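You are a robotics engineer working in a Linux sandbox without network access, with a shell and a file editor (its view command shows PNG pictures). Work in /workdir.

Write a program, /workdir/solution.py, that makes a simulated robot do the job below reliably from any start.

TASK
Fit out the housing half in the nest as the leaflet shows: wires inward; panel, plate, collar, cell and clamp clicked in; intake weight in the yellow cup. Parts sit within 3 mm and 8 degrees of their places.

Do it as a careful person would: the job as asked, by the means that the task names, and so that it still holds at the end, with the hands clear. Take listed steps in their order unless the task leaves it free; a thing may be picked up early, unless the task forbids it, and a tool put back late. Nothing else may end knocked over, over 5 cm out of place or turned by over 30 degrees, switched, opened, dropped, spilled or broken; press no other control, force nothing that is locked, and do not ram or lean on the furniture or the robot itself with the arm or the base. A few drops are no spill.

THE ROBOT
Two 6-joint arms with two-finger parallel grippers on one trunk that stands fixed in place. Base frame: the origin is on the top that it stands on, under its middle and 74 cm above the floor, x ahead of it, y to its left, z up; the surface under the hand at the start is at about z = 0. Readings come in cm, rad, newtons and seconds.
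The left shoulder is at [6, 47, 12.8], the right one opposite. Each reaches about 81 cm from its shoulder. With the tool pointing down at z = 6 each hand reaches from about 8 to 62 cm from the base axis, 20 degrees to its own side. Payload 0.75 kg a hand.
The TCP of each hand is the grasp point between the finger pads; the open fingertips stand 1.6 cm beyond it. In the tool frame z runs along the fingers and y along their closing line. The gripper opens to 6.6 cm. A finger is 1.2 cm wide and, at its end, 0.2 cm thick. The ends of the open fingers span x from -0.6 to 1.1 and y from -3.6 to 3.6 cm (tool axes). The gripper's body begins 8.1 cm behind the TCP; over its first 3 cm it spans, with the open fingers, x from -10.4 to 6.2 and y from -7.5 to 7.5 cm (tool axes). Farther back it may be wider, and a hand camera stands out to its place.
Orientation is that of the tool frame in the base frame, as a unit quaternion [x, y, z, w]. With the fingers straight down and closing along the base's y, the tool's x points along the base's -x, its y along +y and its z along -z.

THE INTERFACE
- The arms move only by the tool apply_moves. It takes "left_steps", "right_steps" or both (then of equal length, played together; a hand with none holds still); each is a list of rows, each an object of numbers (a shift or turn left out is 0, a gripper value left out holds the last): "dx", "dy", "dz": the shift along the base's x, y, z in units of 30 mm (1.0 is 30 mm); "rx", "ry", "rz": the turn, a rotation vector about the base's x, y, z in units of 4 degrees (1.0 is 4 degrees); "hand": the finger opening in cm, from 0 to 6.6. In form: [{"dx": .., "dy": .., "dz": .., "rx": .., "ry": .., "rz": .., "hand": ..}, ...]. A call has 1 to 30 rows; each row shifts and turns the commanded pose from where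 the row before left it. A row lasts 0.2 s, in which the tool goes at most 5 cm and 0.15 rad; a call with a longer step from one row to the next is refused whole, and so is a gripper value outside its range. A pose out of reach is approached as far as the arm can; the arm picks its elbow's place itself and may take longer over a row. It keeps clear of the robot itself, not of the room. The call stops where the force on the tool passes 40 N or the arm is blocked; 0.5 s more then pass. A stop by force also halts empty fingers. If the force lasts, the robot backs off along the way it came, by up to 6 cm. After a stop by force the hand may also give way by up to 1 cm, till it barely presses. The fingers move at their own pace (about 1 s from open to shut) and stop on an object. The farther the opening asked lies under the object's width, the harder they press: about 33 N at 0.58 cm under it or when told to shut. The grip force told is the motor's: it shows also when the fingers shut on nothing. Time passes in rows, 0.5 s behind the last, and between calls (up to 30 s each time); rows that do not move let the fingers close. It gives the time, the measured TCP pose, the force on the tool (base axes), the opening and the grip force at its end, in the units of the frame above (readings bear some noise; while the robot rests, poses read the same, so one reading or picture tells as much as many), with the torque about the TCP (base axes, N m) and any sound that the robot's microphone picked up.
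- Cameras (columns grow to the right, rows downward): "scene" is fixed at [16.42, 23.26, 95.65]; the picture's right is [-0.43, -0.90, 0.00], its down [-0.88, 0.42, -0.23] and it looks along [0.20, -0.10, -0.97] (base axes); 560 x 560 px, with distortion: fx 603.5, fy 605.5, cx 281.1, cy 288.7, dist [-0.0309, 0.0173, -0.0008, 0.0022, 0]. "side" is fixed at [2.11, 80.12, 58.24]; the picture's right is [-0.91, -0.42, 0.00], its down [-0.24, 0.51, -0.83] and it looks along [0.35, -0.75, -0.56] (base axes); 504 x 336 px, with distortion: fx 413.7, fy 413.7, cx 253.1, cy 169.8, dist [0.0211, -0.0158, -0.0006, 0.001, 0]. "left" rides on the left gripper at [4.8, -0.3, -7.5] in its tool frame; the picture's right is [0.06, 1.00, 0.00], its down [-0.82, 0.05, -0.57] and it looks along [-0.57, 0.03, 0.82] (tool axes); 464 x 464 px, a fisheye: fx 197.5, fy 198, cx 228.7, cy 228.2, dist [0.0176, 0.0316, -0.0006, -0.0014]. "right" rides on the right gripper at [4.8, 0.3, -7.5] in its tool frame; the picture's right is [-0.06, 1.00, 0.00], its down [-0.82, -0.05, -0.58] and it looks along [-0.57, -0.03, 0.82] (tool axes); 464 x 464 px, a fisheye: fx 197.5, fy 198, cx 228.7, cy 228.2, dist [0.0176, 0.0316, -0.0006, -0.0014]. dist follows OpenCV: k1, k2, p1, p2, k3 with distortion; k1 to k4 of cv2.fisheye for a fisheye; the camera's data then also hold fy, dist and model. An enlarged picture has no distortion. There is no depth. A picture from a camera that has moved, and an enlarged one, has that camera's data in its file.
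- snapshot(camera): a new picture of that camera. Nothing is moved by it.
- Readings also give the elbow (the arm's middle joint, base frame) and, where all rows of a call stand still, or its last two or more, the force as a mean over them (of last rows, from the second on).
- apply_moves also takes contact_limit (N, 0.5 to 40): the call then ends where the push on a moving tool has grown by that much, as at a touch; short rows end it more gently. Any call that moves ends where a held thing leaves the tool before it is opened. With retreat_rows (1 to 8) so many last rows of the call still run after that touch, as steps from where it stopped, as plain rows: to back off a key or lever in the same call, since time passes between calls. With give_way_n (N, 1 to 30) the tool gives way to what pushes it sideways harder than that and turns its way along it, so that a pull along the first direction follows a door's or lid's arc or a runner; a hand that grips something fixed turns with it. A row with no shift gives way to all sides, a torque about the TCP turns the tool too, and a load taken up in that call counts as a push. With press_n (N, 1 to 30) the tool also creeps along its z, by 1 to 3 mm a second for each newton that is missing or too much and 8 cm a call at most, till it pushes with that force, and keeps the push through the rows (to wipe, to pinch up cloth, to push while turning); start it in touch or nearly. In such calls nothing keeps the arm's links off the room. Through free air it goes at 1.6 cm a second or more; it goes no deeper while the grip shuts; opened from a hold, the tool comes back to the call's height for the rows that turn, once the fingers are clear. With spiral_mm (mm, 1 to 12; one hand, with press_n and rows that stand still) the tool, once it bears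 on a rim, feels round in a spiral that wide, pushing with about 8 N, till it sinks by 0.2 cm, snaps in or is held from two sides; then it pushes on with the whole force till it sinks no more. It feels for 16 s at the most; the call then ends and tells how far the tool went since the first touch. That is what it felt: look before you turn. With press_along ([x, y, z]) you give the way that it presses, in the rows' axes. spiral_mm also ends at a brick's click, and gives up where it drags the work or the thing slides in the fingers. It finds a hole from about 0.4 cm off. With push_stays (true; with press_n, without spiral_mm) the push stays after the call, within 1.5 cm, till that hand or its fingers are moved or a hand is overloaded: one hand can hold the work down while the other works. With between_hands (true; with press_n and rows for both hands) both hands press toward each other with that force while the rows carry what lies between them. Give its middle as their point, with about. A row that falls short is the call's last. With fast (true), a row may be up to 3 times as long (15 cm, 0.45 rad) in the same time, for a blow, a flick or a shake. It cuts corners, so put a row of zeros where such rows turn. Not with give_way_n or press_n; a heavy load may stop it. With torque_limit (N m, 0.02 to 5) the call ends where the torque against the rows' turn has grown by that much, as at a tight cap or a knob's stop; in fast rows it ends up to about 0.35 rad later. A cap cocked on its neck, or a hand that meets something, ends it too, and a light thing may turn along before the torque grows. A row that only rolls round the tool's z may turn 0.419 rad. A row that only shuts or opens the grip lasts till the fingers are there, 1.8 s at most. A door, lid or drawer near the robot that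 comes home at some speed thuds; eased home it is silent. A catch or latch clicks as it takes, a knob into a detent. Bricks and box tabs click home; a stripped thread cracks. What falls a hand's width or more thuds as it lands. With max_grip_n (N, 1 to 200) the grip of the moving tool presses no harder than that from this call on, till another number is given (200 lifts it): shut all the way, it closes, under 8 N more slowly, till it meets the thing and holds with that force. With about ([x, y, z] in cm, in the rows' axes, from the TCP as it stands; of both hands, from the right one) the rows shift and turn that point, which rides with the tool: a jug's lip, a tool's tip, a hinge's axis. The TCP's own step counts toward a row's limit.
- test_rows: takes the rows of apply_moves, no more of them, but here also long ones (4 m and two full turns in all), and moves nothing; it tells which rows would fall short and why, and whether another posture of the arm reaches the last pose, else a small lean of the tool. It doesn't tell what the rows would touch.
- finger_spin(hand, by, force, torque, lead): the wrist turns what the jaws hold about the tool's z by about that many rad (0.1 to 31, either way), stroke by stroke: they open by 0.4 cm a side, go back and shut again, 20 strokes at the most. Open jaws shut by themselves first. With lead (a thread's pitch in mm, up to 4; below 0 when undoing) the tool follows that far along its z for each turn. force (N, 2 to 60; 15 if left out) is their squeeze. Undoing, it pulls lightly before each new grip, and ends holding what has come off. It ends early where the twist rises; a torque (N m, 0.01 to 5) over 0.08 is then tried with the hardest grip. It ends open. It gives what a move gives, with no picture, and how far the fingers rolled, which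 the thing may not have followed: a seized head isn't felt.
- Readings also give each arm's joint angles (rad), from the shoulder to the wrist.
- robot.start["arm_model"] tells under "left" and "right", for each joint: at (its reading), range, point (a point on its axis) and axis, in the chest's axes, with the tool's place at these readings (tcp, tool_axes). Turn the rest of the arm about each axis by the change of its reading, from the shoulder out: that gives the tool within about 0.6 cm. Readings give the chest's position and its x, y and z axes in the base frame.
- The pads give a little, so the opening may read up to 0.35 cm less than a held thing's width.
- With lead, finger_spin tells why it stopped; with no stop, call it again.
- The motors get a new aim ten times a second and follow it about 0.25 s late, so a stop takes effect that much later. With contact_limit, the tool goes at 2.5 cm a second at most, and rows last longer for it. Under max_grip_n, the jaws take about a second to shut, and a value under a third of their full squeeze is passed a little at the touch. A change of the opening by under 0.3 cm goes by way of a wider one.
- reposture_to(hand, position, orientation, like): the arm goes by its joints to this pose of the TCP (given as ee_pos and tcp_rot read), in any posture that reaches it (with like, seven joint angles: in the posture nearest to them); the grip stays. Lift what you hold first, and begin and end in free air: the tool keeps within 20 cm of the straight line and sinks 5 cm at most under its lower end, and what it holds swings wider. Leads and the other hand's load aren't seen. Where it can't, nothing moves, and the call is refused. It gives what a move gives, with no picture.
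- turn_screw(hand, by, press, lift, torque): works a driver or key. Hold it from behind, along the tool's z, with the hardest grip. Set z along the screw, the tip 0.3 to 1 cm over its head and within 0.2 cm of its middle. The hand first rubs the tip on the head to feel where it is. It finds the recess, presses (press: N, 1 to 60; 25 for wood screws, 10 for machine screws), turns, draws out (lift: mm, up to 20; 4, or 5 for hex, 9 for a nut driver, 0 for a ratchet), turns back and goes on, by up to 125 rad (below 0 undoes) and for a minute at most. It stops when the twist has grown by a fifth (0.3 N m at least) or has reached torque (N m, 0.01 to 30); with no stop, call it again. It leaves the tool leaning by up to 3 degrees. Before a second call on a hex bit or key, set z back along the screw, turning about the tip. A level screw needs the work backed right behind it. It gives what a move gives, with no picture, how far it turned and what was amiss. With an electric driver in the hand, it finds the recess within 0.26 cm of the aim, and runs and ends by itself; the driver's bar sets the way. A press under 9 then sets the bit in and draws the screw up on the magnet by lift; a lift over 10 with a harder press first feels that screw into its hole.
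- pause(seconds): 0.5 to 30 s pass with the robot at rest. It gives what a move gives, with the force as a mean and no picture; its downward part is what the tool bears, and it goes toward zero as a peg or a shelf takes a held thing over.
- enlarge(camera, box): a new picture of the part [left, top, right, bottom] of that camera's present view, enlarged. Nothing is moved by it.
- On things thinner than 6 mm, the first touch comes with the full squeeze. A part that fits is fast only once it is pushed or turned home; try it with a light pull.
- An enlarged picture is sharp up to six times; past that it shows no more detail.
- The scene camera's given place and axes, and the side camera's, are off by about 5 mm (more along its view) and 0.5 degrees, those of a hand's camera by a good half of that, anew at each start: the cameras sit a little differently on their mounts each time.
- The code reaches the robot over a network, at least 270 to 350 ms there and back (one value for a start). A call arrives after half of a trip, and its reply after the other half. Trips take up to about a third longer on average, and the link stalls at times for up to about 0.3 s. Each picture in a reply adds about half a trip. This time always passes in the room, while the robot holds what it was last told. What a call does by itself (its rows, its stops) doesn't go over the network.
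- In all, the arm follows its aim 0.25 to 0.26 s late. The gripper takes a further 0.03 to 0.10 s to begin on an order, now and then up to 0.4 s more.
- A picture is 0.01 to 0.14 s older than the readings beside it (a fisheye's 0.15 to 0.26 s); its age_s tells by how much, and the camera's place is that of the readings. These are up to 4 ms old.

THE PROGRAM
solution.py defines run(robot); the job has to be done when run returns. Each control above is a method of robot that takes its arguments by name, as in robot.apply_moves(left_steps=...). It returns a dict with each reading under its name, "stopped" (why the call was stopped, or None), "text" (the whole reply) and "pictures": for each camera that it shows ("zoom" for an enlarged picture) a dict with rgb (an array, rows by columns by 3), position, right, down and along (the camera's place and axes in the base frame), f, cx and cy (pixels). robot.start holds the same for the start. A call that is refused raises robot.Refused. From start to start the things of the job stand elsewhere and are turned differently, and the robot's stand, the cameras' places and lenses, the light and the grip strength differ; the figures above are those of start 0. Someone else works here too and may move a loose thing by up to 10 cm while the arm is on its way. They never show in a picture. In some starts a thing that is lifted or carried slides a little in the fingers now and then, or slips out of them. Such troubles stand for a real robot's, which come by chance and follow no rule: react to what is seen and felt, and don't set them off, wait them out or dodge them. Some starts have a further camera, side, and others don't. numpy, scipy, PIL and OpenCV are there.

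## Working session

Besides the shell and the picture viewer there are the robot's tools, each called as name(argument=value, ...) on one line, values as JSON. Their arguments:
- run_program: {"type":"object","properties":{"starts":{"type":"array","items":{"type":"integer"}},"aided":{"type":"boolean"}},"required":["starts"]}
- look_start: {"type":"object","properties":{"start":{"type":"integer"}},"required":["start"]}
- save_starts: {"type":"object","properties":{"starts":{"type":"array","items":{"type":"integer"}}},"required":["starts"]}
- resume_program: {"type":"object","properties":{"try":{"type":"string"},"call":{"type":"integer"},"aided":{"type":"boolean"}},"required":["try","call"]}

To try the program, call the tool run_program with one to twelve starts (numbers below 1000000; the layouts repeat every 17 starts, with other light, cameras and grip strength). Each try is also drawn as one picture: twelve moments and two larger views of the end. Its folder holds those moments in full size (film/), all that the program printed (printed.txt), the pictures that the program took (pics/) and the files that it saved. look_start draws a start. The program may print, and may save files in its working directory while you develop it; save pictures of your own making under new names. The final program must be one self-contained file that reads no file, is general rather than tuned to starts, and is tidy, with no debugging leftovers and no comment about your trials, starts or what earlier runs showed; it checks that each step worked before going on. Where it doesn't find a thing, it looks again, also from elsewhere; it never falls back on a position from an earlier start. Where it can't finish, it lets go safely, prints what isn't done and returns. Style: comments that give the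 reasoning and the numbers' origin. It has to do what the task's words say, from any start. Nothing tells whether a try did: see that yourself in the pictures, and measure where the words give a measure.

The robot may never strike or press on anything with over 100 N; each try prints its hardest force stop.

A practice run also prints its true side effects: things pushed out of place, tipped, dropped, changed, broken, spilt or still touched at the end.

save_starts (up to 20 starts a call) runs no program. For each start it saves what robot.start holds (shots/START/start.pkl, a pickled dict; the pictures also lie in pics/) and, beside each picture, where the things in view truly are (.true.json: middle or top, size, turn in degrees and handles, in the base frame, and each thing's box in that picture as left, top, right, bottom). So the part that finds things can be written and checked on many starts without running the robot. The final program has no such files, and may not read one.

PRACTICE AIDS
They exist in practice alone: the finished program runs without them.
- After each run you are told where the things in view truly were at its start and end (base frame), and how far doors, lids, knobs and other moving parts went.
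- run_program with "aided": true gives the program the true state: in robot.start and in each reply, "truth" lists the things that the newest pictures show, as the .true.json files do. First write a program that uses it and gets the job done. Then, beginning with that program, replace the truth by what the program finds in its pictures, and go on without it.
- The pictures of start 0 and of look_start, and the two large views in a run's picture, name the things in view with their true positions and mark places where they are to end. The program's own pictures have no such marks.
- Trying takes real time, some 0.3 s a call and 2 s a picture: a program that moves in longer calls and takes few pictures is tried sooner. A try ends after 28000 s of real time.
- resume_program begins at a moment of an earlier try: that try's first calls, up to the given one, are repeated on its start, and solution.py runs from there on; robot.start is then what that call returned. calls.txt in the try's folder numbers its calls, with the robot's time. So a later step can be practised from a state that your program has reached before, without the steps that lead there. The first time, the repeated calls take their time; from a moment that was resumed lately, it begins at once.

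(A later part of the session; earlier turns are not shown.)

```bash
cd /workdir; cat src/c_models.py src/d_arm.py
```

```text
# ---------------------------------------------------------------- the things
# All sizes are in cm, measured in close-up pictures. The nest's frame has its origin on the axis of
# the seated housing's barrel, at the height of its rim; y runs along the barrel toward the panel's
# slot and x away from the handle. Each part's own frame is turned like the nest's once it is seated.
TABLE, BOARD = -3, -2


def box(x0, x1, y0, y1, z0, z1):
    return np.array([[x, y, z] for x in (x0, x1) for y in (y0, y1) for z in (z0, z1)], float)


def rectangle(x0, x1, y0, y1):
    return [(x0, y0), (x1, y0), (x1, y1), (x0, y1)]


def rings(axis, *levels, middle=(0, 0, 0), count=24):
    """Circles round an axis, one for each (place on the axis, radius)."""
    angle = np.arange(count) * 2 * np.pi / count
    circles = [np.column_stack([np.full(count, at), r * np.cos(angle), r * np.sin(angle)]) for at, r in levels]
    return np.roll(np.vstack(circles), axis, 1) + middle


def oval(y, wide, high, angles=np.arange(48) * 7.5):
    """The barrel's cross-section, a superellipse of power 2.5."""
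    c, s = np.cos(np.radians(angles)), np.sin(np.radians(angles))
    r = (np.abs(c) ** 2.5 + np.abs(s) ** 2.5) ** -.4
    return np.column_stack([wide * r * c, np.full(len(r), y), high * r * s])


def rounded(corners, radii):
    """A polygon with its corners rounded."""
    corners, path = np.array(corners, float), []
    for i, (corner, radius) in enumerate(zip(corners, radii)):
        a, b = unit(corners[i - 1] - corner), unit(corners[(i + 1) % len(corners)] - corner)
        half = np.arccos(a @ b) / 2
        centre = corner + unit(a + b) * radius / np.sin(half)
        first, last = (corner + way * radius / np.tan(half) - centre for way in (a, b))
        path += [centre + radius * unit((1 - t) * first + t * last) for t in np.linspace(0, 1, 8 if radius else 1)]
    return path


def wall(path, top=0., thick=.19):
    """Both edges of a thin wall's top."""
    line = np.column_stack([path, np.full(len(path), top)])
    legs = unit(np.diff(line, axis=0))
    aside = np.cross(unit(np.vstack([legs[:1], legs[1:] + legs[:-1], legs[-1:]])), [0, 0, thick / 2])
    return [Line(line + aside, 'white'), Line((line - aside)[::-1], 'white')]


def cradle_boxes():
    """The cradles on the tray: saddles with a horn at each end for the round parts, slots for the ovals."""
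    boxes = [box(9.6, 12.8, y - .15, y + .15, BOARD, -1) for y in (-10.05, -8.95, 8.9, 10)]
    for x0, x1, y, top in ((9.6, 12.8, 3.6, -.3), (9.6, 12.8, -.6, -.3), (5.2, 7.2, 5.5, -.6), (5.2, 7.2, 2, -.6)):
        boxes += [box(*xs, y - .28, y + .28, BOARD, z) for xs, z in (((x0, x1), -1.25), ((x0, x0 + .3), top), ((x1 - .3, x1), top))]
    return boxes + [box(8, 9.2, *ys, BOARD, z) for ys, z in (((-7.4, -4.2), -1.25), ((-7.4, -7.1), -.6), ((-4.5, -4.2), -.6))]


def nest_model():
    # The blue stops are chamfered toward the housing: each has a foot and a narrower top.
    stops = [((3.2, 4.2, 4, 7), (.3, 0, 0, 0)), ((3.2, 4.2, -8, -5), (.3, 0, 0, 0)),
             ((-1.18, 1.18, 10.1, 11.16), (0, 0, .3, 0)), ((-1.18, 1.18, -11.16, -10.11), (0, 0, 0, -.3)),
             ((-4.18, -3.19, -3.58, -1.24), (0, -.3, 0, 0)), ((-16.08, -15.06, 4, 8), (0, -.3, 0, 0))]
    model = [Body(np.vstack([box(*foot, BOARD, -1.07), box(*np.add(foot, chamfer), -1, -.54)]), 'blue')
             for foot, chamfer in stops]
    model += [Body(box(*pad, BOARD, -1.48), 'blue') for pad in ((-5.96, -4.61, 6.44, 8.75), (-14.65, -13.71, 2.62, 8.77))]
    model += [Body(box(*side, BOARD, -1.16), 'yellow', lambda p: p[:, 1] < -12.6)
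              for side in ((-7.61, -7.24, -15.76, -12.4), (-4.73, -4.36, -15.76, -12.4), (-7.61, -4.36, -15.76, -15.39))]
    model += [Body(box(-7.55, -4.42, -15.7, -12.3, BOARD, -1.7), 'yellow', lambda p: p[:, 1] > 0)]
    model += [Body(rings(2, (BOARD, .36), (-1.72, .36), middle=(x, y, 0), count=12), 'white')
              for x in (-15.2, 3.31, 18.23) for y in (-15.81, 11.2)]
    model += [Body(piece) for piece in cradle_boxes()]
    tray = [Line([[x, y, BOARD] for x in xs], 'black') for xs, y in (((4.5, 19), -16.76), ((19, 4.5), 12.17))]
    return model + tray + [Line([[x, y, BOARD] for x, y in BOARD_RIM + BOARD_RIM[:1]], 'brown')]


def housing_model():
    model = [Line([[3.276, -1.2, 0], [3.276, 7.96, 0]], 'white')]
    for x, y0, y1 in ((3.01, -10, -1.4), (3.01, 8.16, 9.6), (-3.01, -10, -7.3), (-3.01, -4.3, .1)):
        model += wall([[x, y0], [x, y1]])
    for x in (-2.92, 2.92):                                                             # the rim's four ends
        model += [Line([[x + .17, 10.28, 0], [x - .17, 10.28, 0]], 'white'), Line([[x - .17, -10, 0], [x + .17, -10, 0]], 'white')]
    model += wall(HANDLE) + wall(HANDLE_HOLE + HANDLE_HOLE[:1])
    for side in (-1, 1):
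        model += wall([[side * 1.43, -2.17], [side * 1.43, 4.52]], -.29, .12)           # the pump's box
        model += wall([[-3.4, -5.72 + side * 1.31], [-1.85, -5.72 + side * 1.31]], 0, .1)  # the collar's seat
    model += wall([[-12.68, 6.1], [-12.68, 9.1]], -.4, .1) + wall([[-7.1, 5.9], [-7.1, 8.8]], -.4, .1)
    model += wall([[-12.6, 7.14], [-7.2, 7.14]], -.625, .1)                             # the cell's pocket
    for y in (-9.929, -9.124, 9.024, 9.9):                                              # the ribs of both slots
        arc = oval(y, 2.8, 1.52, np.arange(202, 340, 7.5))
        model += [Line(arc - [0, .06, 0], 'white'), Line((arc + [0, .06, 0])[::-1], 'white')]
    holes = ((2.396, 8.625), (-2.39, 8.625), (2.242, -.32), (2.288, -8.5), (-2.297, -8.5), (-3.79, 7.177),
             (-3.596, 1.187), (-14.08, 8.273), (-13.782, 2.178))
    model += [Body(rings(2, (-.2, .097), (-.19, .097), middle=(x, y, 0), count=10), 'dark') for x, y in holes]
    shell = (np.vstack([oval(y, 3.1, 2, np.arange(180, 361, 15)) for y in (-10, 9.9)]),
             box(-15, -3, 5.8, 9.5, -1.6, 0), box(-13, -3, .4, 2.2, -1.2, 0), box(-15, -13.3, 2, 6, -1.4, 0))
    return model + [Body(corners, hollow=True) for corners in shell]


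def clamp_model():
    """A U: its back, two legs, and two shoulders that round its inside. Shadow blurs the edge of its feet."""
    sections = [[(-1.8, 1.27), (-1.8, 1.45), (-1.65, 1.6), (1.65, 1.6), (1.8, 1.45), (1.8, 1.27)]]
    for side in (-1, 1):
        sections += [np.multiply(rectangle(1.55, 1.8, -.9, 1.45), [side, 1]), np.multiply([(1.6, -.1), (.5, 1.35), (1.6, 1.35)], [side, 1])]
    return [Body([(x, y, z) for x, z in section for y in (-.8, .8)], 'black', lambda p: p[:, 2] > -.85) for section in sections]


def finger_model(side):
    """A finger of the shut gripper in the tool's frame: its wedge, and the linkage behind it, which only hides."""
    wedge = ((1.6, (.1, 1.1), (.01, .16)), (-3, (-.61, 2.04), (.01, 2.09)))
    linkage = ((-3, (-1, 2.1), (.1, 2.2)), (-3.5, (-1, 2.1), (0, 3.1)), (-8, (-1, 2.2), (0, 3)))
    return [Body([[x, side * y, z] for z, xs, ys in levels for x in xs for y in ys], tint, lambda p: p[:, 2] > -.8)
            for levels, tint in ((wedge, 'grey'), (linkage, None))]


BOARD_RIM = [(4.24, -16.76), (4.24, 12.17), (-16.12, 12.17), (-16.12, -16.76)]
HANDLE = rounded([[-3.2, 8.82], [-14.894, 9.583], [-14.894, 1.06], [-3.2, .322]], [0, .41, 2.72, 0])
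HANDLE_HOLE = rounded([[-4.209, 1.799], [-4.209, 5.658], [-13.562, 6.064], [-13.562, 2.203]], [1.23, 1.45, 1.14, 2.08])
# The pump's intake, with the start of the blue tube. Being off the axis, it shows how the pump is rolled.
INTAKE = [Body(rings(1, (-3.2, .3), (-2.82, .3), middle=(.48, 0, .38), count=12), 'blue', lambda p: p[:, 1] > -3.1),
          Body(rings(1, (-2.7, .24), (-1.9, .24), middle=(.48, 0, .38), count=12), 'white', lambda p: abs(p[:, 1] + 2.3) < .3)]
MODELS = dict(
    nest=nest_model(),
    housing=housing_model(),
    finger=finger_model(1),
    thumb=finger_model(-1),
    palm=[Body(box(-10.4, 2, -7.5, 7.5, -11, -7.4))],
    cell=[Body(rings(0, (-2.52, .62), (-2.42, .715), (2.42, .715), (2.52, .62)), 'purple')],
    # The motor's steel mirrors what is round it, so only the white head and its black seal have sure edges.
    pump=[Body(rings(1, (-1.83, 1), (-1.6, 1.23), (4.1, 1.23)), 'white', lambda p: p[:, 1] < 1),
          Ring(rings(1, (-1.03, 1.25)), 'dark', -1), Ring(rings(1, (-.86, 1.25)), 'dark', 1),
          Body(rings(1, (-5.3, .45), (-3.5, .55), (-1.9, .26), middle=(-.33, 0, .19), count=8)), *INTAKE],
    intake=INTAKE,
    collar=[Body(rings(0, (-.85, 1.226), (.61, 1.226)), 'white'), Body(rings(0, (.61, 1.358), (.86, 1.358)), 'white')],
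    clamp=clamp_model(),
    weight=[Body(rings(1, *[(.77 * np.sin(a), .77 * np.cos(a)) for a in np.linspace(-1.25, 1.25, 9)], count=16), 'white'),
            Body(rings(1, (.5, .36), (1.45, .33), count=12), 'white', lambda p: p[:, 1] < 1.4)],
    panel=[Body(np.vstack([oval(y, 2.82, 1.71) for y in (-.285, .285)]), 'white')],
    plate=[Body(np.vstack([oval(y, 2.82, 1.71) for y in (-.233, .233)]), 'white')],
    # Only to keep clear of: the board with the tray, the leaflet that leans behind it, the other kit, and the trunk.
    room=[Body(box(*size)) for size in ((-16.12, 19.2, -16.76, 12.17, TABLE, BOARD), (19.5, 22, -50, 35, TABLE, 4),
                                        (22, 45, -50, 35, TABLE, 25), (-14, 19, -50, -20, TABLE, 4.5), (-45, -29, -17, -3, TABLE, 99))])
# The side of each oval, along its y, that has the wires.
OVALS = dict(panel=-1, plate=1)
# The tray is screwed on beside the nest; its cradles hold the wired parts like this.
CRADLES = dict(cell=shift(6.21, 3.79, -.51) @ turn('z', -90), pump=shift(11.2), collar=shift(8.76, -5.8),
               weight=shift(5.19, -14.125, -1.255), panel=shift(11.24, 9.455, -.03), plate=shift(11.2, -9.49))
# The places that the leaflet shows, in the housing's frame (the weight's is in the nest's).
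PLACES = dict(housing=shift(), cell=shift(-9.9, 8.2, -.5), pump=shift(), collar=shift(-2.44, -5.76), clamp=shift(0, 1.3),
              weight=shift(-6, -14.1, -1.27), panel=shift(0, 9.46), plate=shift(0, -9.52))
# Outlines from above, to spot things in a wide picture.
SHAPES = dict(nest=('brown', [(BOARD_RIM, 1)]),
              housing=('white', [(rectangle(-3.1, 3.1, -10, 9.9), 1), (HANDLE, 1), (HANDLE_HOLE, 0)]),
              clamp=('black', [(rectangle(-1.8, 1.8, -.8, .8), 1)]))


def attitudes(z, y, x):
    """All turns about z, then y, then x by the listed degrees."""
    return [turn('ZYX', (a, b, c)) for a in z for b in y for c in x]


# How a part may be turned after a fall of a few centimetres, from level at the heading that it had.
# Wires and tubes keep a part from swinging right round; a round part's roll does not show.
ATTITUDES = dict(cell=attitudes(range(-80, 91, 10), range(-30, 31, 10), [0]),
                 pump=attitudes(range(-140, 141, 10), [0], range(-30, 31, 10)),
                 collar=attitudes(range(-90, 91, 15), range(-90, 91, 15), [0]),
                 clamp=attitudes(range(-84, 91, 12), (-20, 0, 20), range(-110, 111, 22)),
                 weight=attitudes(range(-60, 61, 10), [0], range(-30, 31, 15)),
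                 panel=attitudes(range(-72, 73, 12), (-20, 0, 20), range(-120, 121, 15)))
ATTITUDES['plate'] = ATTITUDES['panel']


def relief(things):
    """How high these things stand over each 2 mm square of the table, out to 50 cm from the nest's origin."""
    heights, pieces = np.full((500, 500), TABLE, np.float32), []
    for name, pose in dict(things, room=np.eye(4)).items():
        for piece in MODELS[name]:
            corners = put(pose, piece.corners)
            # The housing's floor is at least 1.2 cm under its rim.
            pieces.append((corners[:, 2].max() - 1.2 * (isinstance(piece, Body) and piece.hollow), corners, piece))
    for top, corners, piece in sorted(pieces, key=lambda entry: entry[0]):
        outline = np.int32(16 * (corners[:, :2] / .2 + 250))
        if isinstance(piece, Body):
            cv2.fillConvexPoly(heights, cv2.convexHull(outline), top, shift=4)
        else:
            cv2.polylines(heights, [outline], False, top, shift=4)
    return heights


def heights_over(heights, points):
    """How high each of these points is over a relief."""
    columns, rows = np.clip(np.round(points[:, :2] / .2).astype(int) + 250, 0, 499).T
    return points[:, 2] - heights[rows, columns]


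def corners_of(name, pose):
    return put(pose, np.vstack([piece.corners for piece in MODELS[name]]))


# ---------------------------------------------------------------- moving
class Trouble(Exception):
    """A step did not work out."""


class OutOfReach(Trouble):
    """A move ended where the arm could follow no farther."""


class Blocked(Trouble):
    """The hand, or what it holds, has met something."""


OPEN = 6.6  # the gripper's widest opening
JOINTS = [0, 1, 3, 4, 5, 6]  # the readings list seven angles; the third is a dummy
# Half the dead band that friction gives each joint (rad), from slow sweeps to and fro. A wobble of
# this size that dies away leaves every joint in the middle of its band, where it no longer creeps.
PLAY = np.array([4, 16, -18, 6, 9, 4]) * 1e-3
# How stiff each joint is (N m / rad), from the lag of the joints against the force while pressing.
STIFFNESS = np.array([150, 265, 230, 20, 37, 10])


class Arm:
    """One arm. Its readings are some degrees off, so it keeps an estimate of that error (an offset for
    each joint and one for the tool) that every look improves; all poses here are in the nest's frame."""

    def __init__(self, robot, side):
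        self.robot, self.side = robot, side
        self.model = robot.start['arm_model'][side]
        self.chest_axes = np.transpose(robot.start['chest axes'])
        self.note(robot.start)
        self.aim = self.read.copy()
        # How far the tool rests from its command, and the variance of that in units of one landing's scatter.
        self.sag, self.sag_doubt = np.zeros(6), 9.
        self.told_mount = inv(self.read) @ View(robot.start['pictures'][side]).told
        self.mount = self.told_mount
        self.base = np.eye(4)
        self.error = np.zeros(12)
        self.doubt = np.diag(np.r_[np.radians([1, 1.5, 1.5, 3, 3, 3]), .6, .6, .6, np.radians([1, 1, 1])] ** 2)
        self.held = self.width = None       # the name of the thing in the hand, and its width between the pads
        self.gripped = self.in_hand = None  # its pose in the tool's frame: as taken, and as last seen
        self.goal = None                    # where it is to be set down, if not in its place
        self.snapped = False                # whether it was heard to snap in, and not to pop out again

    def note(self, reply):
        own = {key[len(self.side) + 1:]: value for key, value in reply.items() if key.startswith(self.side)}
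        self.read = frame(Rotation.from_quat(own['tcp_rot']).as_matrix(), own['ee_pos'])
        self.angles = np.array(own['joint angles'])[JOINTS]
        self.gap, self.force = own['finger_gap'], np.array(own['ft_force'])

    def forward(self, angles):
        """The tool's pose (up to a fixed shift) and its Jacobian at these joint angles."""
        pose, axes = frame(self.chest_axes), []
        for joint, angle in zip(JOINTS, angles):
            axis, point = unit(self.model['axis'][joint]), np.array(self.model['point'][joint])
            axes.append((pose[:3, :3] @ axis, put(pose, point)))
            pose = pose @ shift(*point) @ twist(np.r_[0, 0, 0, axis * (angle - self.model['at'][joint])]) @ shift(*-point)
        tool = pose @ frame(np.transpose(self.model['tool_axes']), self.model['tcp'])
        return tool, np.array([np.r_[np.cross(axis, tool[:3, 3] - point), axis] for axis, point in axes]).T

    def effect(self, angles):
        """How the twelve errors move the tool."""
        return np.hstack([self.forward(angles)[1], np.eye(6)])

    @property
    def pose(self):
        return self.base @ stepped(self.read, self.effect(self.angles) @ self.error)

    def is_at(self, pose, within):
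        step = step_between(self.pose @ TIP, pose @ TIP)
        return np.linalg.norm(step * [1, 1, .5, 3, 3, 3]) < within

    def grips(self):
        """The pads give, so the opening may read up to 0.35 cm under the thing's width."""
        return max(self.width - .45, .15) < self.gap < self.width + .35

    def hiders(self):
        parts = dict(finger_poses(self.pose, self.gap), palm=self.pose)
        return [(MODELS[name], pose) for name, pose in parts.items()]

    def solve(self, pose):
        """The joint angles and the reading with which the tool is truly at this pose, and how far it falls short."""
        angles, offset = self.angles, step_between(self.forward(self.angles)[0], self.read)
        for _ in range(40):
            reading = stepped(inv(self.base) @ pose, -self.effect(angles) @ self.error)
            tool, jacobian = self.forward(angles)
            short = step_between(stepped(tool, offset), reading)
            step = np.linalg.solve(jacobian, short)
            angles = angles + step / max(1, np.abs(step).max() / .2)
            if np.abs(step).max() < 1e-4:
                break
        return (angles + np.pi) % (2 * np.pi) - np.pi, reading, np.linalg.norm(short)

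    def reaches(self, pose):
        """With a tenth of a radian to spare in each joint; twice that in the elbow, which goes soft when straight.
        The wrist, 20 cm behind the tool, gets no farther than 61 cm from the shoulder."""
        shoulder = self.robot.start['chest position'] + self.chest_axes @ self.model['point'][1]
        if np.linalg.norm(put(inv(self.base) @ pose, [0, 0, -20]) - shoulder) > 62:
            return False
        angles, _, short = self.solve(pose)
        low, high = np.array(self.model['range'])[JOINTS].T
        return short < .1 and ((angles > low + [.1, .1, .2, .1, .1, .1]) & (angles < high - .1)).all()

    def aim_for(self, pose):
        """The command that brings the tool truly to this pose, and the arm's Jacobian there."""
        angles, reading, _ = self.solve(pose)
        return stepped(reading, self.sag), self.forward(angles)[1]

    def learn(self, pose, spread):
        """A Kalman step: the tool was seen at this pose, with this covariance (base axes, prior included)."""
        effect = self.effect(self.angles)
        prior = effect @ self.doubt @ effect.T
        gain = self.doubt @ effect.T @ np.linalg.inv(prior)
        self.doubt = self.doubt - gain @ (prior - spread) @ gain.T
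        for _ in range(2):
            self.error = self.error + gain @ step_between(inv(self.base) @ self.pose, inv(self.base) @ pose)

    def rows(self, aims, gap):
        steps = [step_between(a, b) for a, b in zip([self.aim] + aims, aims)]
        rows = [dict(zip(('dx', 'dy', 'dz', 'rx', 'ry', 'rz'), [*step[:3] / 3, *np.degrees(step[3:]) / 4])) for step in steps]
        if gap is not None:
            rows[0]['hand'] = float(np.clip(gap, 0, OPEN))
        return rows

    def move(self, *goals, **options):
        """The wrist cannot roll all the way round, so a wide roll goes by a pose that has it half done."""
        legs, start, roll = [], self.pose, self.angles[5]
        for goal in goals:
            end = self.solve(goal)[0][5]
            if abs(end - roll) > 2:
                half = frame(goal[:3, :3], (start[:3, 3] + goal[:3, 3]) / 2)
                legs.append(half @ turn('z', np.degrees(self.solve(half)[0][5] - (roll + end) / 2)))
            legs.append(goal)
            start, roll = goal, end
        move({self: legs}, **options)

    def press(self, goal, newtons, rows=10):
        """Push straight down toward a pose with about this force. The soft arm would skid outward under it,
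        so the command leads by as much as the joints will give."""
        aim, jacobian = self.aim_for(goal)
        step = step_between(self.aim, stepped(aim, jacobian @ (jacobian[2] * -newtons / 100 / STIFFNESS)))
        aims = [stepped(self.aim, step * (row + 1) / rows + play(jacobian) * .6 * (-1) ** (row // 2)) for row in range(rows)]
        ease = [stepped(self.aim, step), stepped(self.aim, step), stepped(aim, step_between(aim, stepped(self.aim, step)) / 2), aim]
        drive({self: aims + ease})

    def fingers(self, gap, **options):
        drive({self: [self.aim] * 2}, gap, **options)

    def picture(self, box=None):
        """A view of the hand's camera; it also tells where the tool was read at that moment."""
        view = take(self.robot, self.side, box)
        self.read = view.told @ inv(self.told_mount)
        view.pose, view.hiders = self.pose @ self.mount, self.hiders()
        return view


def finger_poses(tool, gap):
    return dict(finger=tool @ shift(y=gap / 2), thumb=tool @ shift(y=-gap / 2))


def play(jacobian):
    """The tool's step that takes every joint to the edge of its dead band. The bands grow with the load,
    that is with how far the arm is stretched out (the shoulder's lever, in cm)."""
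    return jacobian @ PLAY * np.clip((abs(jacobian[2, 1]) / 52) ** 1.5, .85, 1.35)


def drive(routes, gap=None, **options):
    """Command one arm or both through their poses, one a row."""
    lead = next(iter(routes))
    for first in range(0, len(routes[lead]), 30):
        steps = {arm.side + '_steps': arm.rows(aims[first:first + 30], gap) for arm, aims in routes.items()}
        reply = lead.robot.apply_moves(**steps, **options)
        heard = reply.get('heard') or ''
        cut_short = reply['stopped'] or 'out of reach' in reply['text']
        for arm, aims in routes.items():
            before = arm.read
            arm.note(reply)
            arm.snapped = (arm.snapped or 'snap' in heard) and 'pop' not in heard
            arm.aim = stepped(arm.read, arm.sag) if cut_short else aims[:first + 30][-1]
            # The error drifts as the arm moves: about 1 mm and 0.2 degrees in 3 cm.
            cm, degrees = apart(before, arm.read)
            arm.sag_doubt += (cm / 5) ** 2 + (degrees / 15) ** 2 + .03
            arm.doubt[6:, 6:] += spread_of(np.sqrt(.003 + .004 * cm + .001 * degrees), np.sqrt(.03 + .01 * cm + .004 * degrees))
        if cut_short:
            raise Trouble(reply['stopped']) if reply['stopped'] else OutOfReach('a pose is out of reach')


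def move(goals, speed=10, wobble=0., **options):
    """Bring each arm straight from goal to goal at `speed` cm/s; with `wobble`, shake the friction out at the end."""
    routes = {arm: [arm.aim] for arm in goals}
    for leg in zip(*goals.values()):
        aimed = {arm: arm.aim_for(goal) for arm, goal in zip(goals, leg)}
        steps = {arm: step_between(routes[arm][-1], aim) for arm, (aim, _) in aimed.items()}
        # A row may turn 0.15 rad; at the top speed of 15 cm/s, counting 22 cm for a radian keeps it under that.
        rows = int(max(max(np.linalg.norm(step[:3]), 22 * np.linalg.norm(step[3:])) for step in steps.values()) / (.2 * speed)) + 1
        for arm, step in steps.items():
            routes[arm] += [stepped(routes[arm][-1], step * (row + 1) / rows) for row in range(rows)]
    if wobble:
        for arm, (aim, jacobian) in aimed.items():
            routes[arm] += [stepped(aim, play(jacobian) * wobble * size) for size in np.repeat(np.linspace(1, 0, 9) * (-1) ** np.arange(9), 2)]
    drive({arm: aims[1:] for arm, aims in routes.items()}, **options)
    if wobble:
        for arm in goals:
            gain = arm.sag_doubt / (arm.sag_doubt + 1)
            arm.sag, arm.sag_doubt = arm.sag + gain * (step_between(arm.read, arm.aim) - arm.sag), gain


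def settle(goals, within=.15):
    """Let each arm come to rest at its pose in free air, `within` cm sideways and twice that in height.
    A landing scatters by about 0.8 mm, so it may take several. One that stays far off has met something."""
    sags = {arm: arm.sag for arm in goals}
    for landing, wobble in enumerate((1.3, 1.2, 1.1, 1.1, 1.2, 1.1, 1.1, 1.1)):
        if goals:
            move({arm: [goal] for arm, goal in goals.items()}, speed=4, wobble=wobble)
            goals = {arm: goal for arm, goal in goals.items() if not arm.is_at(goal, within)}
        for arm in goals:
            if landing and np.linalg.norm((arm.sag - sags[arm])[:3]) > .7:
                arm.sag = sags[arm]
                raise Blocked(f'the {arm.side} hand has met something')


def take(robot, camera, box=None):
    if box is None:
        return View(robot.snapshot(camera=camera)['pictures'][camera])
    return View(robot.enlarge(camera=camera, box=box)['pictures']['zoom'])


def box_round(view, point, radius):
    """The square of a view that shows this much (cm) round a point; past six times, enlarging adds nothing."""
    size = np.array(view.rgb.shape[1::-1])
    half = int(np.clip(radius * view.scale(point), size.min() / 12, size.min() / 3))
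    middle = np.clip(view.project(point), half, size - half).astype(int)
    return [int(v) for v in (*middle - half, *middle + half)]


# A point on the fingertips' ends, which span x from 0.1 to 1.1 in the tool's frame.
TIP = shift(.3, 0, 1.6)


def hand(x, y, z, yaw=0, lean=0):
    """The tool's pose with the fingertips at this point, pointing down. With no yaw they close along y and the
    camera is on the -x side; `lean` tips them toward the camera, which then looks more steeply down."""
    return shift(x, y, z) @ turn('z', yaw) @ turn('y', lean) @ DOWN @ inv(TIP)


def room(heights, tool, gap):
    """The least height of the gripper, its fingers this far open, over a relief."""
    # The body's span is that of the robot's description, with the wrist behind it. Each piece is felt along the
    # lines between its corners.
    pieces = [put(tool, box(-10.4, 6.2, -7.5, 7.5, -11.1, -8.1)), put(tool, box(-4, 4, -4, 4, -24, -11.1))]
    pieces += [put(pose, body.corners) for name, pose in finger_poses(tool, gap).items() for body in MODELS[name]]
    part = np.linspace(0, .5, 8)[:, None, None, None]
    points = np.vstack([(part * corners + (1 - part) * corners[:, None]).reshape(-1, 3) for corners in pieces])
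    return heights_over(heights, points).min()


def raised(tool, cm):
    """The tool's pose so far up, as nearly straight up as fingers can go that have a thing between them."""
    return shift(*cm * unit(UP - tool[:3, 1] * tool[2, 1])) @ tool


def slant(tool):
    """Degrees between the fingers and straight down."""
    return np.degrees(np.arccos(np.clip(-tool[2, 2], -1, 1)))
```

```bash
cd /workdir; cat src/e_look.py
```

```text
# ---------------------------------------------------------------- looking
BENCH = (-30, 25, -35, 50)  # the part of the table, round the nest, that is searched for loose things
SEEN = .45  # a thing that is there shows 0.6 of its edges or more; chance lines up 0.4 at the most
# Beside its own shoulder each hand is out of the scene camera's way (base frame).
PARKS = dict(left=hand(16, 64, 28, yaw=-40), right=hand(22, -32, 28))


def levelled(pose, height):
    return shift(*pose[:2, 3], height) @ turn('z', heading(pose))


def distance(a, b):
    """Between two poses, as seen from above."""
    return np.linalg.norm((a - b)[:2, 3])


def right_way_up(views, name, pose):
    """An oval's outline is alike from both faces. The wired one bears a green or a yellow circuit board, which
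    colours a third of its middle, while the other is black and white."""
    vote = 0
    for view in views:
        facing = unit(put(inv(pose), view.pose[:3, 3]))[1]
        face = np.array([oval(.2 * np.sign(facing), 1.8 * size, 1.1 * size) for size in np.linspace(.2, 1, 9)])
        rgb = sample(np.float32(view.rgb), view.project(put(pose, face)))
        coloured = np.mean(np.ptp(rgb, axis=2) > .18 * rgb.max(2) + 3)
        vote += (abs(facing) > .5) * facing * OVALS[name] * np.clip(coloured - .15, -.15, .15)
    return pose @ turn('x', 180) if vote < 0 else pose


def rolled(view, pose):
    """The pump's pose, turned about its axis to where a close view shows its intake. That is good to some 4 degrees,
    so a turn counts only where it lines up clearly more edges."""
    rolls = np.arange(-90, 91, 3)
    found = [evidence(view, dict(intake=pose @ turn('y', roll)), pose, np.zeros((1, 6)), .05) for roll in rolls]
    scores = gaussian_filter1d([score[0] / STEP / max(count, 5) for score, count in found], 1.5)
    return pose @ turn('y', rolls[scores.argmax()]) if scores.max() > max(.4, scores[len(rolls) // 2] + .12) else pose


class Bench:
    """What is known of the things, and the ways to find out more."""

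    def __init__(self, robot):
        self.robot = robot
        self.left, self.right = self.arms = Arm(robot, 'left'), Arm(robot, 'right')
        self.poses = {}      # where each resting thing was last seen
        self.level = set()   # those of them whose height and tilt are given by what they lie on
        self.inside = set()  # the parts that are seated in the housing
        self.last = {}       # where things were before they went out of sight

    def expect(self, name, pose):
        self.poses[name] = pose
        self.level.add(name)

    def forget(self, name):
        self.level.discard(name)
        if name in self.poses:
            self.last[name] = self.poses.pop(name)

    def resting(self):
        """The poses of all that rests, with the parts that are seated in the housing."""
        inside = self.inside if 'housing' in self.poses else ()
        return {**self.poses, **{name: self.poses['housing'] @ PLACES[name] for name in inside}}

    def park(self, arm):
        if apart(arm.read, PARKS[arm.side])[0] > 5:
            if arm.pose[2, 3] < 9:
                # Back along the fingers first, away from the work, as far as the arm reaches.
                with suppress(OutOfReach):
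                    arm.move(shift(z=max(5 - arm.pose[2, 3], 0)) @ arm.pose @ shift(z=-4), speed=6)
            try:
                arm.move(arm.base @ PARKS[arm.side], speed=15)
            except OutOfReach:
                # The other arm is in the way, so go straight away from it first.
                arm.move(shift(y=10 if arm is self.left else -10) @ arm.pose, arm.base @ PARKS[arm.side])

    def scene(self, point=None, radius=0):
        """The scene camera's view; with a point, the part round it, enlarged."""
        if point is None:
            self.wide = view = take(self.robot, 'scene')
        else:
            view = take(self.robot, 'scene', box_round(self.wide, point, radius))
        view.pose = self.scene_pose
        return view

    def find_nest(self):
        view = take(self.robot, 'scene')
        spot = spots(view, *SHAPES['nest'], 1, (5, 60, -45, 60), .5, range(0, 180, 5), 1)[0] @ shift(z=-BOARD)
        ways = spot, spot @ shift(*2 * np.mean(BOARD_RIM, 0)) @ turn('z', 180)
        seen, share = fit_best([view], 'nest', ways, spread_of([1, 1, .7], [.5, .5, 3]), (1.2, .6, .3, .2))
        if share < .6:
            raise Trouble('the nest is not in sight')
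        # What tilts the nest or lifts it off the table is the camera's own error.
        self.scene_pose = inv(seen) @ view.told
        ray = unit(seen[:3, 3] - view.told[:3, 3])
        place = seen[:3, 3] + ray * (-TABLE - seen[2, 3]) / ray[2]
        self.left.base = self.right.base = inv(shift(*place) @ turn('z', heading(seen)))
        for name, pose in dict(CRADLES, nest=np.eye(4)).items():
            self.expect(name, pose)

    def find(self, name):
        """A clear sight ends the search; else the best of the fair ones will do."""
        for arm in self.arms:
            self.park(arm)
        wide = self.scene()
        if name == 'housing':
            return self.find_housing(wide)
        best = .55
        for pose, share, level in chain(self.clamps_on_table(wide) if name == 'clamp' else (), self.fallen(name)):
            if share > best:
                best, self.poses[name] = share, pose
                self.level = self.level | {name} if level else self.level - {name}
            if best > (.6 if level else .7):
                return
        if name not in self.poses:
            raise Trouble(f'the {name} is not in sight')

    def find_housing(self, view):
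        """It lies on the table, 1 cm lower than in the nest, or tipped by the board or a stop under it."""
        guesses = [spot @ shift(z=.5) for spot in spots(view, *SHAPES['housing'], -1.5, BENCH, .4, range(0, 360, 5), 2)]
        pose, share = fit_best([view], 'housing', guesses, spread_of([1, 1, .4], [2, 2, 3]), (.6, .3, .2))
        if share < SEEN:
            raise Trouble('the housing is not in sight')
        self.poses['housing'] = pose

    def clamps_on_table(self, wide):
        """Poses of the clamp on its feet or on its side, each with its share. Black on dark green is faint from afar,
        so the likeliest spots are each enlarged."""
        def on_table(pose):
            return heights_over(heights, put(levelled(pose, TABLE), box(-1, 1, -1, 1, 0, 0))).min() > -.1

        # Its origin is 0.9 cm over its feet and 0.8 cm from its sides.
        ways = [shift(z=height) @ turn('ZX', (yaw, tilt))
                for height, tilt, span in ((.9, 0, 90), (.8, 90, 180)) for yaw in range(-span, span, 10)]
        heights = relief(self.resting())
        likeliest = list(filter(on_table, spots(wide, *SHAPES['clamp'], TABLE + 2, BENCH, .2, range(-90, 90, 10), 24)))
        for spot in [self.last[name] for name in self.last if name == 'clamp'] + likeliest[:8]:
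            spot = shift(*spot[:2, 3], TABLE)
            view = self.scene(spot[:3, 3] + UP, 7)
            guesses = hunt([view], 'clamp', [spot @ way for way in ways], lattice([4, 4, 0, 0, 0, 0], [.15] * 6), .15)
            # The shifts were across the line of sight; slide each guess along that line, back onto the table.
            sight = view.pose[:3, 3] - spot[:3, 3]
            guesses = [shift(*sight * (TABLE + .8 + .1 * guess[2, 2] - guess[2, 3]) / sight[2]) @ guess for guess in guesses[:5]]
            pose, share = fit_best([view], 'clamp', guesses, spread_of([.2, .2, .03], [.3, .3, 6]), (.25, .15, .1))
            if on_table(pose):
                yield pose, share, True

    def fallen(self, name):
        """Poses of a part that has fallen, each with its share. It lies within some 8 cm of where it was, at any height
        and tilt. The scene camera shows roughly where; with two slanting views from the hand, the whole pose shows."""
        if name not in self.last:
            return
        spot, heights = levelled(self.last[name], -1), relief(self.resting())
        others = {other: pose for other, pose in self.resting().items() if other not in ('nest', 'housing')}
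        above = self.scene(spot[:3, 3], 11.5)
        above.hiders = [(MODELS[other], pose) for other, pose in others.items()]
        likely = hunt([above], name, [spot @ way for way in ATTITUDES[name][::2]], lattice([8, 8, 0, 0, 0, 0], [.25] * 6), .25)
        taken = list(others.values())
        for _ in range(3):
            # The leaflet, past the tray's far edge, is full of pictures of the parts.
            likely = [pose for pose in likely if pose[0, 3] < 18 and all(distance(pose, other) > 1.2 for other in taken)]
            if not likely:
                return
            taken.append(likely[0])
            middle = likely[0][:3, 3]
            views = self.views_of(middle)
            pose, share = self.pose_in(views, name, [shift(*middle - spot[:3, 3]) @ spot @ way for way in ATTITUDES[name]])
            # The housing's white edges can pass for a part that is sunk in it.
            if np.mean(heights_over(heights, corners_of(name, pose)) < -.5) < .2:
                yield right_way_up(views, name, pose) if name in OVALS else pose, share, False

    def views_of(self, point):
        """Enlarged views of a point: from above, and from two sides that a hand has room for."""
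        for arm in self.arms:
            self.park(arm)
        views, heights = [self.scene(point, 5)], relief(self.resting())
        # 4 cm back, the fingers are out of the way and the camera looks down at about 45 degrees.
        stands = [hand(*point[:2], 5, yaw, lean) @ shift(x=4) for lean in (-8, 10) for yaw in (-90, 0, -160, 60)]
        for arm in self.arms:
            for stand in [stand for stand in stands if arm.reaches(stand) and room(heights, stand, OPEN) > 1][:2]:
                arm.move(stand, gap=OPEN, speed=12)
                self.look(arm)
                views.append(arm.picture(box_round(self.near, point, 5.5)))
            if len(views) > 1:
                break
        return views

    def pose_in(self, views, name, guesses):
        guesses = hunt(views, name, guesses, lattice([.8, .8, 2.1, 0, 0, 0], [.2, .2, .3, 1, 1, 1]), .2)
        for view in views:
            view.hiders = view.hiders + [(MODELS[other], pose) for other, pose in self.resting().items()]
        return fit_best(views, name, guesses[:10], spread_of(.3, 8), (.4, .25, .15, .1))

    def look(self, arm, focus=None, trusting=False):
        """Take pictures from the hand, and learn from them where the hand and the housing are. The thing in
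        `focus` is enlarged and measured too. Returns the share of each thing's edges that agree."""
        doubt, self.near = arm.doubt.copy(), arm.picture()
        shares = self.locate(arm, [self.near], 'housing' if arm.held == 'housing' else None)
        if focus and focus != 'housing':
            pose = arm.pose @ arm.in_hand if focus == arm.held else self.poses[focus]
            close = arm.picture(box_round(self.near, pose[:3, 3], 4))
            arm.doubt = doubt
            shares = self.locate(arm, [self.near, close], focus, trusting)
            if focus == 'pump' != arm.held:
                self.poses[focus] = rolled(close, self.poses[focus])
        return shares

    def see(self, arm, name, trusting=False):
        """Measure a thing. When `trusting`, a held thing is taken to sit in the fingers as it did."""
        if self.look(arm, name, trusting)[name] < SEEN and not trusting:
            self.forget(name)
            raise Trouble(f'the {name} is not where it should be')

    def freedom(self, arm, name, pose, trusting):
        """How a thing may have moved since it was last seen, and the moves to try if it has gone farther."""
        if name == arm.held:
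            # Between flat pads a thing can only slide along them and turn about their closing line.
            # Such a turn does not show where that line is the axis of the round cell or collar.
            tilt = 0 if name in ('cell', 'collar') and abs(arm.gripped[1, 0]) > .9 else 3 if name == 'housing' else 1
            spread = spread_of([.15, .04, .08], [1, tilt + .01, 1.5]) * (.05 if trusting else 4 if name == 'housing' else 1)
            return Freedom([name], arm.pose @ TIP, spread), lattice([.9, 0, .9, 0, .42 * bool(tilt), 0], [.15, 1, .3, 1, .07, 1])
        # The housing is light and has play in the nest, so it may always have slid a little.
        cm, degrees, names = (.15, 1, [name, *self.inside]) if name == 'housing' else (.25, 4, [name])
        tipped = spread_of(.3, 2) if name == 'housing' else spread_of(.15, 3)
        spread = spread_of([cm, cm, .03], [.3, .3, degrees]) if name in self.level else tipped
        farther = lattice([1.5, 1.5, 0, 0, 0, .07 * degrees], [.15, .15, 1, 1, 1, .018 * degrees])
        return Freedom(names, shift(*pose[:3, 3]), spread), farther

    def locate(self, arm, views, focus, trusting=False):
        tool, resting = arm.pose, self.resting()
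        carried = {other.held: other.pose @ other.gripped for other in self.arms if other.held}
        poses = {**resting, **{name: pose for name, pose in carried.items() if name == focus}}
        hiders = self.left.hiders() + self.right.hiders() + [(MODELS[name], carried[name]) for name in set(carried) - {focus}]
        for view in views:
            view.pose, view.hiders = tool @ arm.mount, hiders
        loose = {name: self.freedom(arm, name, poses[name], trusting) for name in ('housing', focus) if name in poses}
        effect = arm.effect(arm.angles)
        prior = effect @ arm.doubt @ effect.T
        # An error of the hand shows as a move of all that rests, the other way.
        pivot = frame(arm.base[:3, :3], tool[:3, 3])
        freedoms = [freedom for freedom, _ in loose.values()] + [Freedom(list(resting), pivot, prior)]
        moves = np.zeros((len(freedoms), 6))
        if len(views) > 1:
            match = fit(views, poses, freedoms, (.4, .25, .12, .07))
        else:
            # Any such error looks much like a turn of the camera, so only turns are tried: by all edges,
            # then by each thing's alone, in case another has moved.
            span, eye = np.clip(3 * np.sqrt(np.trace(prior[3:, 3:]) / 3) + .02, .05, .16), views[0].pose
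            turns = lattice([0, 0, 0, span, span, .6 * span], [1, 1, 1, .016, .016, .03])
            matches = []
            for guides in (resting, *({name: pose} for name, pose in self.poses.items())):
                moves[-1] = untwist(inv(pivot) @ eye @ twist(search(views[0], guides, eye, turns, .35)) @ inv(eye) @ pivot)
                matches.append(fit(views, poses, freedoms, (.7, .45, .3, .15, .1), moves))
                if matches[-1].shares['nest'] > .65:
                    break
            match = max(matches, key=lambda match: match.counts.total())
        for index, (name, (freedom, farther)) in enumerate(loose.items()):
            if match.shares[name] < .6 and name == (focus or 'housing') and not trusting:
                moved = match.poses[name] @ inv(poses[name]) @ freedom.pivot
                far = search(views[-1], {name: match.poses[name]}, moved, farther, .2)
                moves = match.moves.copy()
                moves[index] = untwist(twist(moves[index]) @ twist(far))
                wider = [*freedoms[:index], freedom._replace(spread=freedom.spread + np.diag(moves[index] ** 2)), *freedoms[index + 1:]]
                match = max(match, fit(views, poses, wider, (.3, .2, .12, .07), moves), key=lambda match: match.counts.total())
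        back = inv(match.poses['nest'])
        arm.learn(back @ tool, match.spreads[-1])
        for name in loose:
            if match.shares[name] < SEEN and not trusting and name == focus:
                continue
            if name == arm.held:
                arm.in_hand = inv(tool) @ match.poses[name]
                # Small differences are the fit's own errors, and must not add up from look to look.
                if name == 'housing' or (np.array(apart(arm.in_hand, arm.gripped)) > [.3, 5]).any():
                    arm.gripped = arm.in_hand
            else:
                step = step_between(self.poses[name], back @ match.poses[name])
                self.poses[name] = stepped(self.poses[name], step * [1, 1, 0, 0, 0, 1] if name in self.level else step)
        for view in views:
            view.pose = arm.pose @ arm.mount
        return match.shares

    def survey(self):
        """Measure all that rests once more, with the scene camera. Returns each thing's pose and share."""
        for arm in self.arms:
            self.park(arm)
        views = [self.scene(np.array([x, y, 0]), 8.5) for x, y in ((-2, -9), (0, 5), (-9, 5))]
        poses = self.resting()
        # From straight above, heights do not show. What has clicked in can only move with the housing.
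        freedoms = [Freedom(names, shift(*poses[names[0]][:3, 3]), spread_of([.15, .15, .01], [.1, .1, 2]))
                    for names in (['housing', *self.inside], ['weight'])]
        match = fit(views, poses, freedoms + [Freedom(list(poses), np.eye(4), spread_of([.05, .05, .01], .05))], (.4, .3, .2, .12, .08))
        return {name: (inv(match.poses['nest']) @ match.poses[name], match.shares[name]) for name in poses}

    def calibrate(self, arm):
        """The camera sits some 3 mm off its told place. The grey fingers over the brown board show by how much."""
        for gap in (OPEN, 4.5, 3):
            arm.fingers(gap)
            view = arm.picture()
            view.pose = arm.mount
            view = arm.picture(box_round(view, TIP[:3, 3], 4.8))
            view.pose, view.hiders = arm.mount, []
            fingers = finger_poses(np.eye(4), arm.gap)
            start = search(view, fingers, arm.mount, lattice([.8, .8, 1.2, 0, 0, 0], [.1, .1, .3, 1, 1, 1]), .12)
            match = fit([view], fingers, [Freedom(fingers, arm.mount, spread_of(.5, .05))], (.25, .12, .06, .04), [start])
            if min(match.shares.values()) > .6:
                arm.mount = arm.mount @ inv(twist(match.moves[0]))
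                return
        raise Trouble('the fingers are not in sight')
```

```bash
cd /workdir; cat src/f_hands.py
```

```text
# ---------------------------------------------------------------- handling
# A hold is the tool's pose in a thing's frame, the thing's width between the pads, how much less firm it is than
# the best, and how far (cm) the thing may be carried with it.
Hold = namedtuple('Hold', 'grip width cost far', defaults=[0, np.inf])
# The holds for fitting. They keep the fingertips out of the housing's pockets and off the wires and tubes. The lean
# lets the camera see past the fingers, brings the far cradles within reach and parts the hands on pump and collar.
USUAL = dict(housing=Hold(hand(-7.5, 1.27, -1.1, -2.8), 1.5), cell=Hold(hand(0, -.3, .35, 90), 5.04),
             pump=Hold(hand(0, 2.2, -.35, 90, 25), 2.42), collar=Hold(hand(0, .2, .6, -90, 25), 1.7),
             clamp=Hold(hand(0, .2, .5, -90, 25), 3.6), weight=Hold(hand(0, 2.3, -.3, -90), .6),
             panel=Hold(hand(.4, 0, 1.25, 180, 25), .57), plate=Hold(hand(.4, 0, 1.25, 180, 25), .47))
PALE = 'collar', 'panel', 'plate'
SLANT = 53  # degrees; at more, the hand's camera comes as low as the fingertips


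def holds(points, yaw, width, lean, depths, turns=(np.eye(4),), asides=(0,)):
    """Holds round these points, with the fingertips so deep past them and their middle so far aside. They face either
    way, lean by up to `lean` degrees, and come in each of these turns. What is listed first is firmest."""
    return [Hold(turned @ shift(*point) @ turn('ZY', (way, leant)) @ hand(.3 + aside, 0, -depth), width,
                 3 * (depths[0] - depth) + .3 * points.index(point) + abs(aside))
            for point in points for way in (yaw, yaw - 180) for leant in range(-lean, lean + 1, 5) for depth in depths
            for turned in turns for aside in asides]


def oval_holds(name):
    """By the faces, by the ends, or across the middle. To stand up an oval that lies flat, the hand takes it by the ends
    and slants by 45 degrees, so that only a corner of each fingertip gets low enough. Across the middle, a finger
    pinches the wires; that serves only to shift an oval whose end lies against something."""
    across = holds([(x, 0, 0) for x in (0, -.7, .7, -1.3, 1.3, -1.9, 1.9)], 0, 3.35, 15, (.15, 0), [turn('x', 90), turn('x', -90)])
    return (holds([(0, 0, 1.25)], 0, USUAL[name].width, 50, (0,)) + holds([(0, 0, 0)], 90, 5.64, 140, (.4, .2, .1), asides=(0, -.4, .4))
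            + [hold._replace(cost=hold.cost + 5, far=3.5) for hold in across])


# The holds for picking up a part that has fallen.
HOLDS = dict(
    cell=holds([(x, 0, 0) for x in (0, -1, 1)], 0, 1.43, 30, (.4, .2)) + holds([(0, 0, 0)], 90, 5.04, 25, (-.1, -.35)),
    pump=holds([(0, y, 0) for y in (2.2, 1.2, .2)], 90, 2.42, 25, (.4, .2), [turn('y', roll) for roll in range(-90, 91, 10)]),
    collar=holds([(0, 0, 0)], 90, 1.7, 25, (-.6,)) + holds([(-.2, 0, 0)], 0, 2.55, 90, (.4, .2)),
    clamp=holds([(0, 0, .5)], 90, 3.6, 140, (.3, 0, -.3)),
    weight=holds([(0, y, 0) for y in (2, 1.2, 2.6)], 90, .62, 25, (.35,)) + holds([(0, 0, 0)], 90, 1.5, 15, (.3, 0, -.25)),
    **{name: oval_holds(name) for name in OVALS})


class Hands(Bench):
    """Picking up, carrying and setting down."""

    def relief(self, without):
        return relief({name: pose for name, pose in self.resting().items() if name != without})

    def approach(self, arm, name, hold, height, opening):
        """Bring the open fingers this high over a hold, and look at the thing from there."""
        over, gap = raised(self.poses[name] @ hold.grip, height), min(hold.width + opening, OPEN)
        if not arm.is_at(over, .6) or abs(arm.gap - gap) > .3:
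            arm.move(*filter(arm.reaches, [over @ shift(z=-3)]), over, wobble=1.3, gap=gap)
            self.see(arm, name)

    def pick(self, arm, name, hold, heights=(2.2,), opening=1.4):
        """Look at the thing from each of these heights, then take it."""
        def over(height):
            return raised(self.poses[name] @ hold.grip, height)

        self.approach(arm, name, hold, heights[0], opening)
        for height in heights[1:]:
            settle({arm: over(height)}, .25)
            self.see(arm, name)
        if not arm.is_at(over(heights[-1]), .4):
            settle({arm: over(heights[-1])}, .25)
            self.see(arm, name)
        wanted = over(0)
        self.forget(name)
        settle({arm: wanted}, .15)
        arm.fingers(0)
        # The pads centre the thing and square it up; along them it stays where it was.
        offset = untwist(inv(arm.pose @ TIP) @ wanted @ TIP) * [1, 0, 1, 0, 1, 0]
        arm.held, arm.width, arm.goal, arm.snapped = name, hold.width, None, False
        arm.gripped = arm.in_hand = TIP @ twist(offset) @ inv(hold.grip @ TIP)
        if not arm.grips():
            raise Trouble(f'the fingers missed the {name}')

    def let_go(self, arm, wider=.8):
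        """Open a little, so as not to shove what stands near, and rise from the thing."""
        self.last[arm.held], arm.held = arm.pose @ arm.in_hand, None
        arm.fingers(arm.width + wider)
        self.withdraw(arm)

    def withdraw(self, arm):
        with suppress(OutOfReach):
            arm.move(raised(arm.pose, 4.5), speed=5)

    def place(self, name):
        return PLACES[name] if name in ('housing', 'weight') else self.poses['housing'] @ PLACES[name]

    def over(self, arm, height, x=0, y=0):
        """The tool's pose that has the held thing so high over where it is bound for, and so far aside."""
        # The collar's flange has to pass the inner end of its seat, and the right hand skids 1.4 mm that way as it presses.
        goal = shift(.22 * (arm.held == 'collar')) @ self.place(arm.held) if arm.goal is None else arm.goal
        return shift(x, y, height) @ goal @ inv(arm.in_hand)

    def carry(self, arms, clear, *way):
        """Lift what the arms hold to the height `clear` over where it is bound for, and take it along a way
        of (height, x, y) from there."""
        rises = {arm: self.over(arm, clear)[2, 3] - arm.pose[2, 3] for arm in arms}
        if max(rises.values()) > .2:
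            with suppress(OutOfReach):
                move({arm: [shift(z=max(rise, 0)) @ arm.pose] for arm, rise in rises.items()}, speed=5)
        move({arm: [self.over(arm, *point) for point in way] for arm in arms}, speed=6, wobble=1.3)

    def bring(self, arms, heights, within=.1):
        """Lower what the arms hold by stages, with a look before each."""
        for height in heights:
            for arm in arms:
                if not arm.grips():
                    raise Trouble(f'the {arm.held} has left the fingers')
                if arm.goal is None:
                    # Over the white housing a white part shows too few edges to be measured anew.
                    self.see(arm, arm.held, trusting=arm.held in PALE)
                else:
                    self.look(arm, arm.held)
            settle({arm: self.over(arm, height) for arm in arms}, within if height == heights[-1] else .2)

    def set_down(self, goals, gap=.15):
        """Take what each of these arms holds to a pose, and let it go this high over it."""
        arms = list(goals)
        for arm in arms:
            arm.goal = goals[arm]
        now, goal = arm.pose @ arm.in_hand, arm.goal
        slotted = arm.held in OVALS and bool(goal[2, 2] > .9)
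        if distance(now, goal) < 1.5 and apart(now, goal)[1] < 20:
            self.carry(arms, 1.3, [1.3])
            heights = [1.2 if slotted else gap]
        else:
            # 4 cm over the housing's rim, the longest part clears all that is fitted.
            clear = max(4, min(now[2, 3] + 2.5, 5)) - goal[2, 3]
            self.carry(arms, clear, [clear], [2.4])
            heights = [1.5, 1.2 if slotted else gap]
        # A thing that touches down early is let go where it is.
        with suppress(Blocked):
            self.bring(arms, heights)
            for aside in (0, .2, -.2, .4, -.4) * slotted:
                # The cradle's slot is only 2 mm wider than an oval, and one that meets a rib stays 8 mm high.
                settle({arm: self.over(arm, 1.2, 0, aside)}, .1)
                arm.press(self.over(arm, 0, 0, aside), 1)
                if (arm.pose @ arm.in_hand - goal)[2, 3] < .5:
                    break
        for arm in arms[::-1]:
            self.let_go(arm)

    def lower(self, arm):
        """Set the held thing down on whatever is straight under it."""
        heights, corners = self.relief(arm.held), corners_of(arm.held, arm.pose @ arm.in_hand)
        fall = min(heights_over(heights, corners).min(), room(heights, arm.pose, arm.gap + .8)) - .2
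        if fall > 0:
            arm.move(shift(z=-fall) @ arm.pose, speed=3)
        self.let_go(arm)

    def plan(self, name, goals, gap):
        """The arm, hold and goal with which a part can be taken as it lies and set down, with the gripper clear
        of all else at both ends and as upright as may be. Each goal comes with a cost."""
        pose, heights, plans = self.poses[name], self.relief(name), []
        for hold in HOLDS[name]:
            start = pose @ hold.grip
            if slant(start) < SLANT and (spare := min(room(heights, start, hold.width + way) for way in (0, 1, 1.3))) > 0:
                for cost, goal in goals:
                    end = goal @ hold.grip
                    if distance(pose, goal) < hold.far and slant(end) < SLANT \
                            and room(heights, shift(z=gap) @ end, hold.width + .8) > .05:
                        # A hand that slants by 30 degrees is as unwelcome as 2 mm less room or a half turn.
                        cost += (slant(start) ** 2 + slant(end) ** 2) / 1000 + apart(start, end)[1] / 200
                        hidden = inv(hold.grip)[0, 3] < -1
                        plans.append((cost + hold.cost + hidden - 4 * min(spare, .3), hold, goal))
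        for _, hold, goal in sorted(plans, key=lambda plan: plan[0]):
            ends = pose @ hold.grip, goal @ hold.grip
            for arm in self.arms:
                if all(arm.reaches(shift(z=z) @ end) for z in (4.5, 0) for end in ends) \
                        and abs(arm.solve(ends[0])[0][5] - arm.solve(ends[1])[0][5]) < 3:
                    return arm, hold, goal
        raise Trouble(f'the {name} lies out of the fingers\' reach')

    def shift_part(self, name, goals, gap=.15):
        """Take a part as it lies and set it down at one of these goals. How it then lies has to be seen anew."""
        for _ in range(3):
            pose, (arm, hold, goal) = self.poses[name], self.plan(name, goals, gap)
            self.park(self.left if arm is self.right else self.right)
            self.approach(arm, name, hold, 3.5, 1)
            # Seen from so near, it may turn out to need another hold.
            if apart(pose, self.poses[name])[1] < 10:
                break
        self.pick(arm, name, hold, (3.5, 2), opening=1)
        self.set_down({arm: goal}, gap)
        return arm
```

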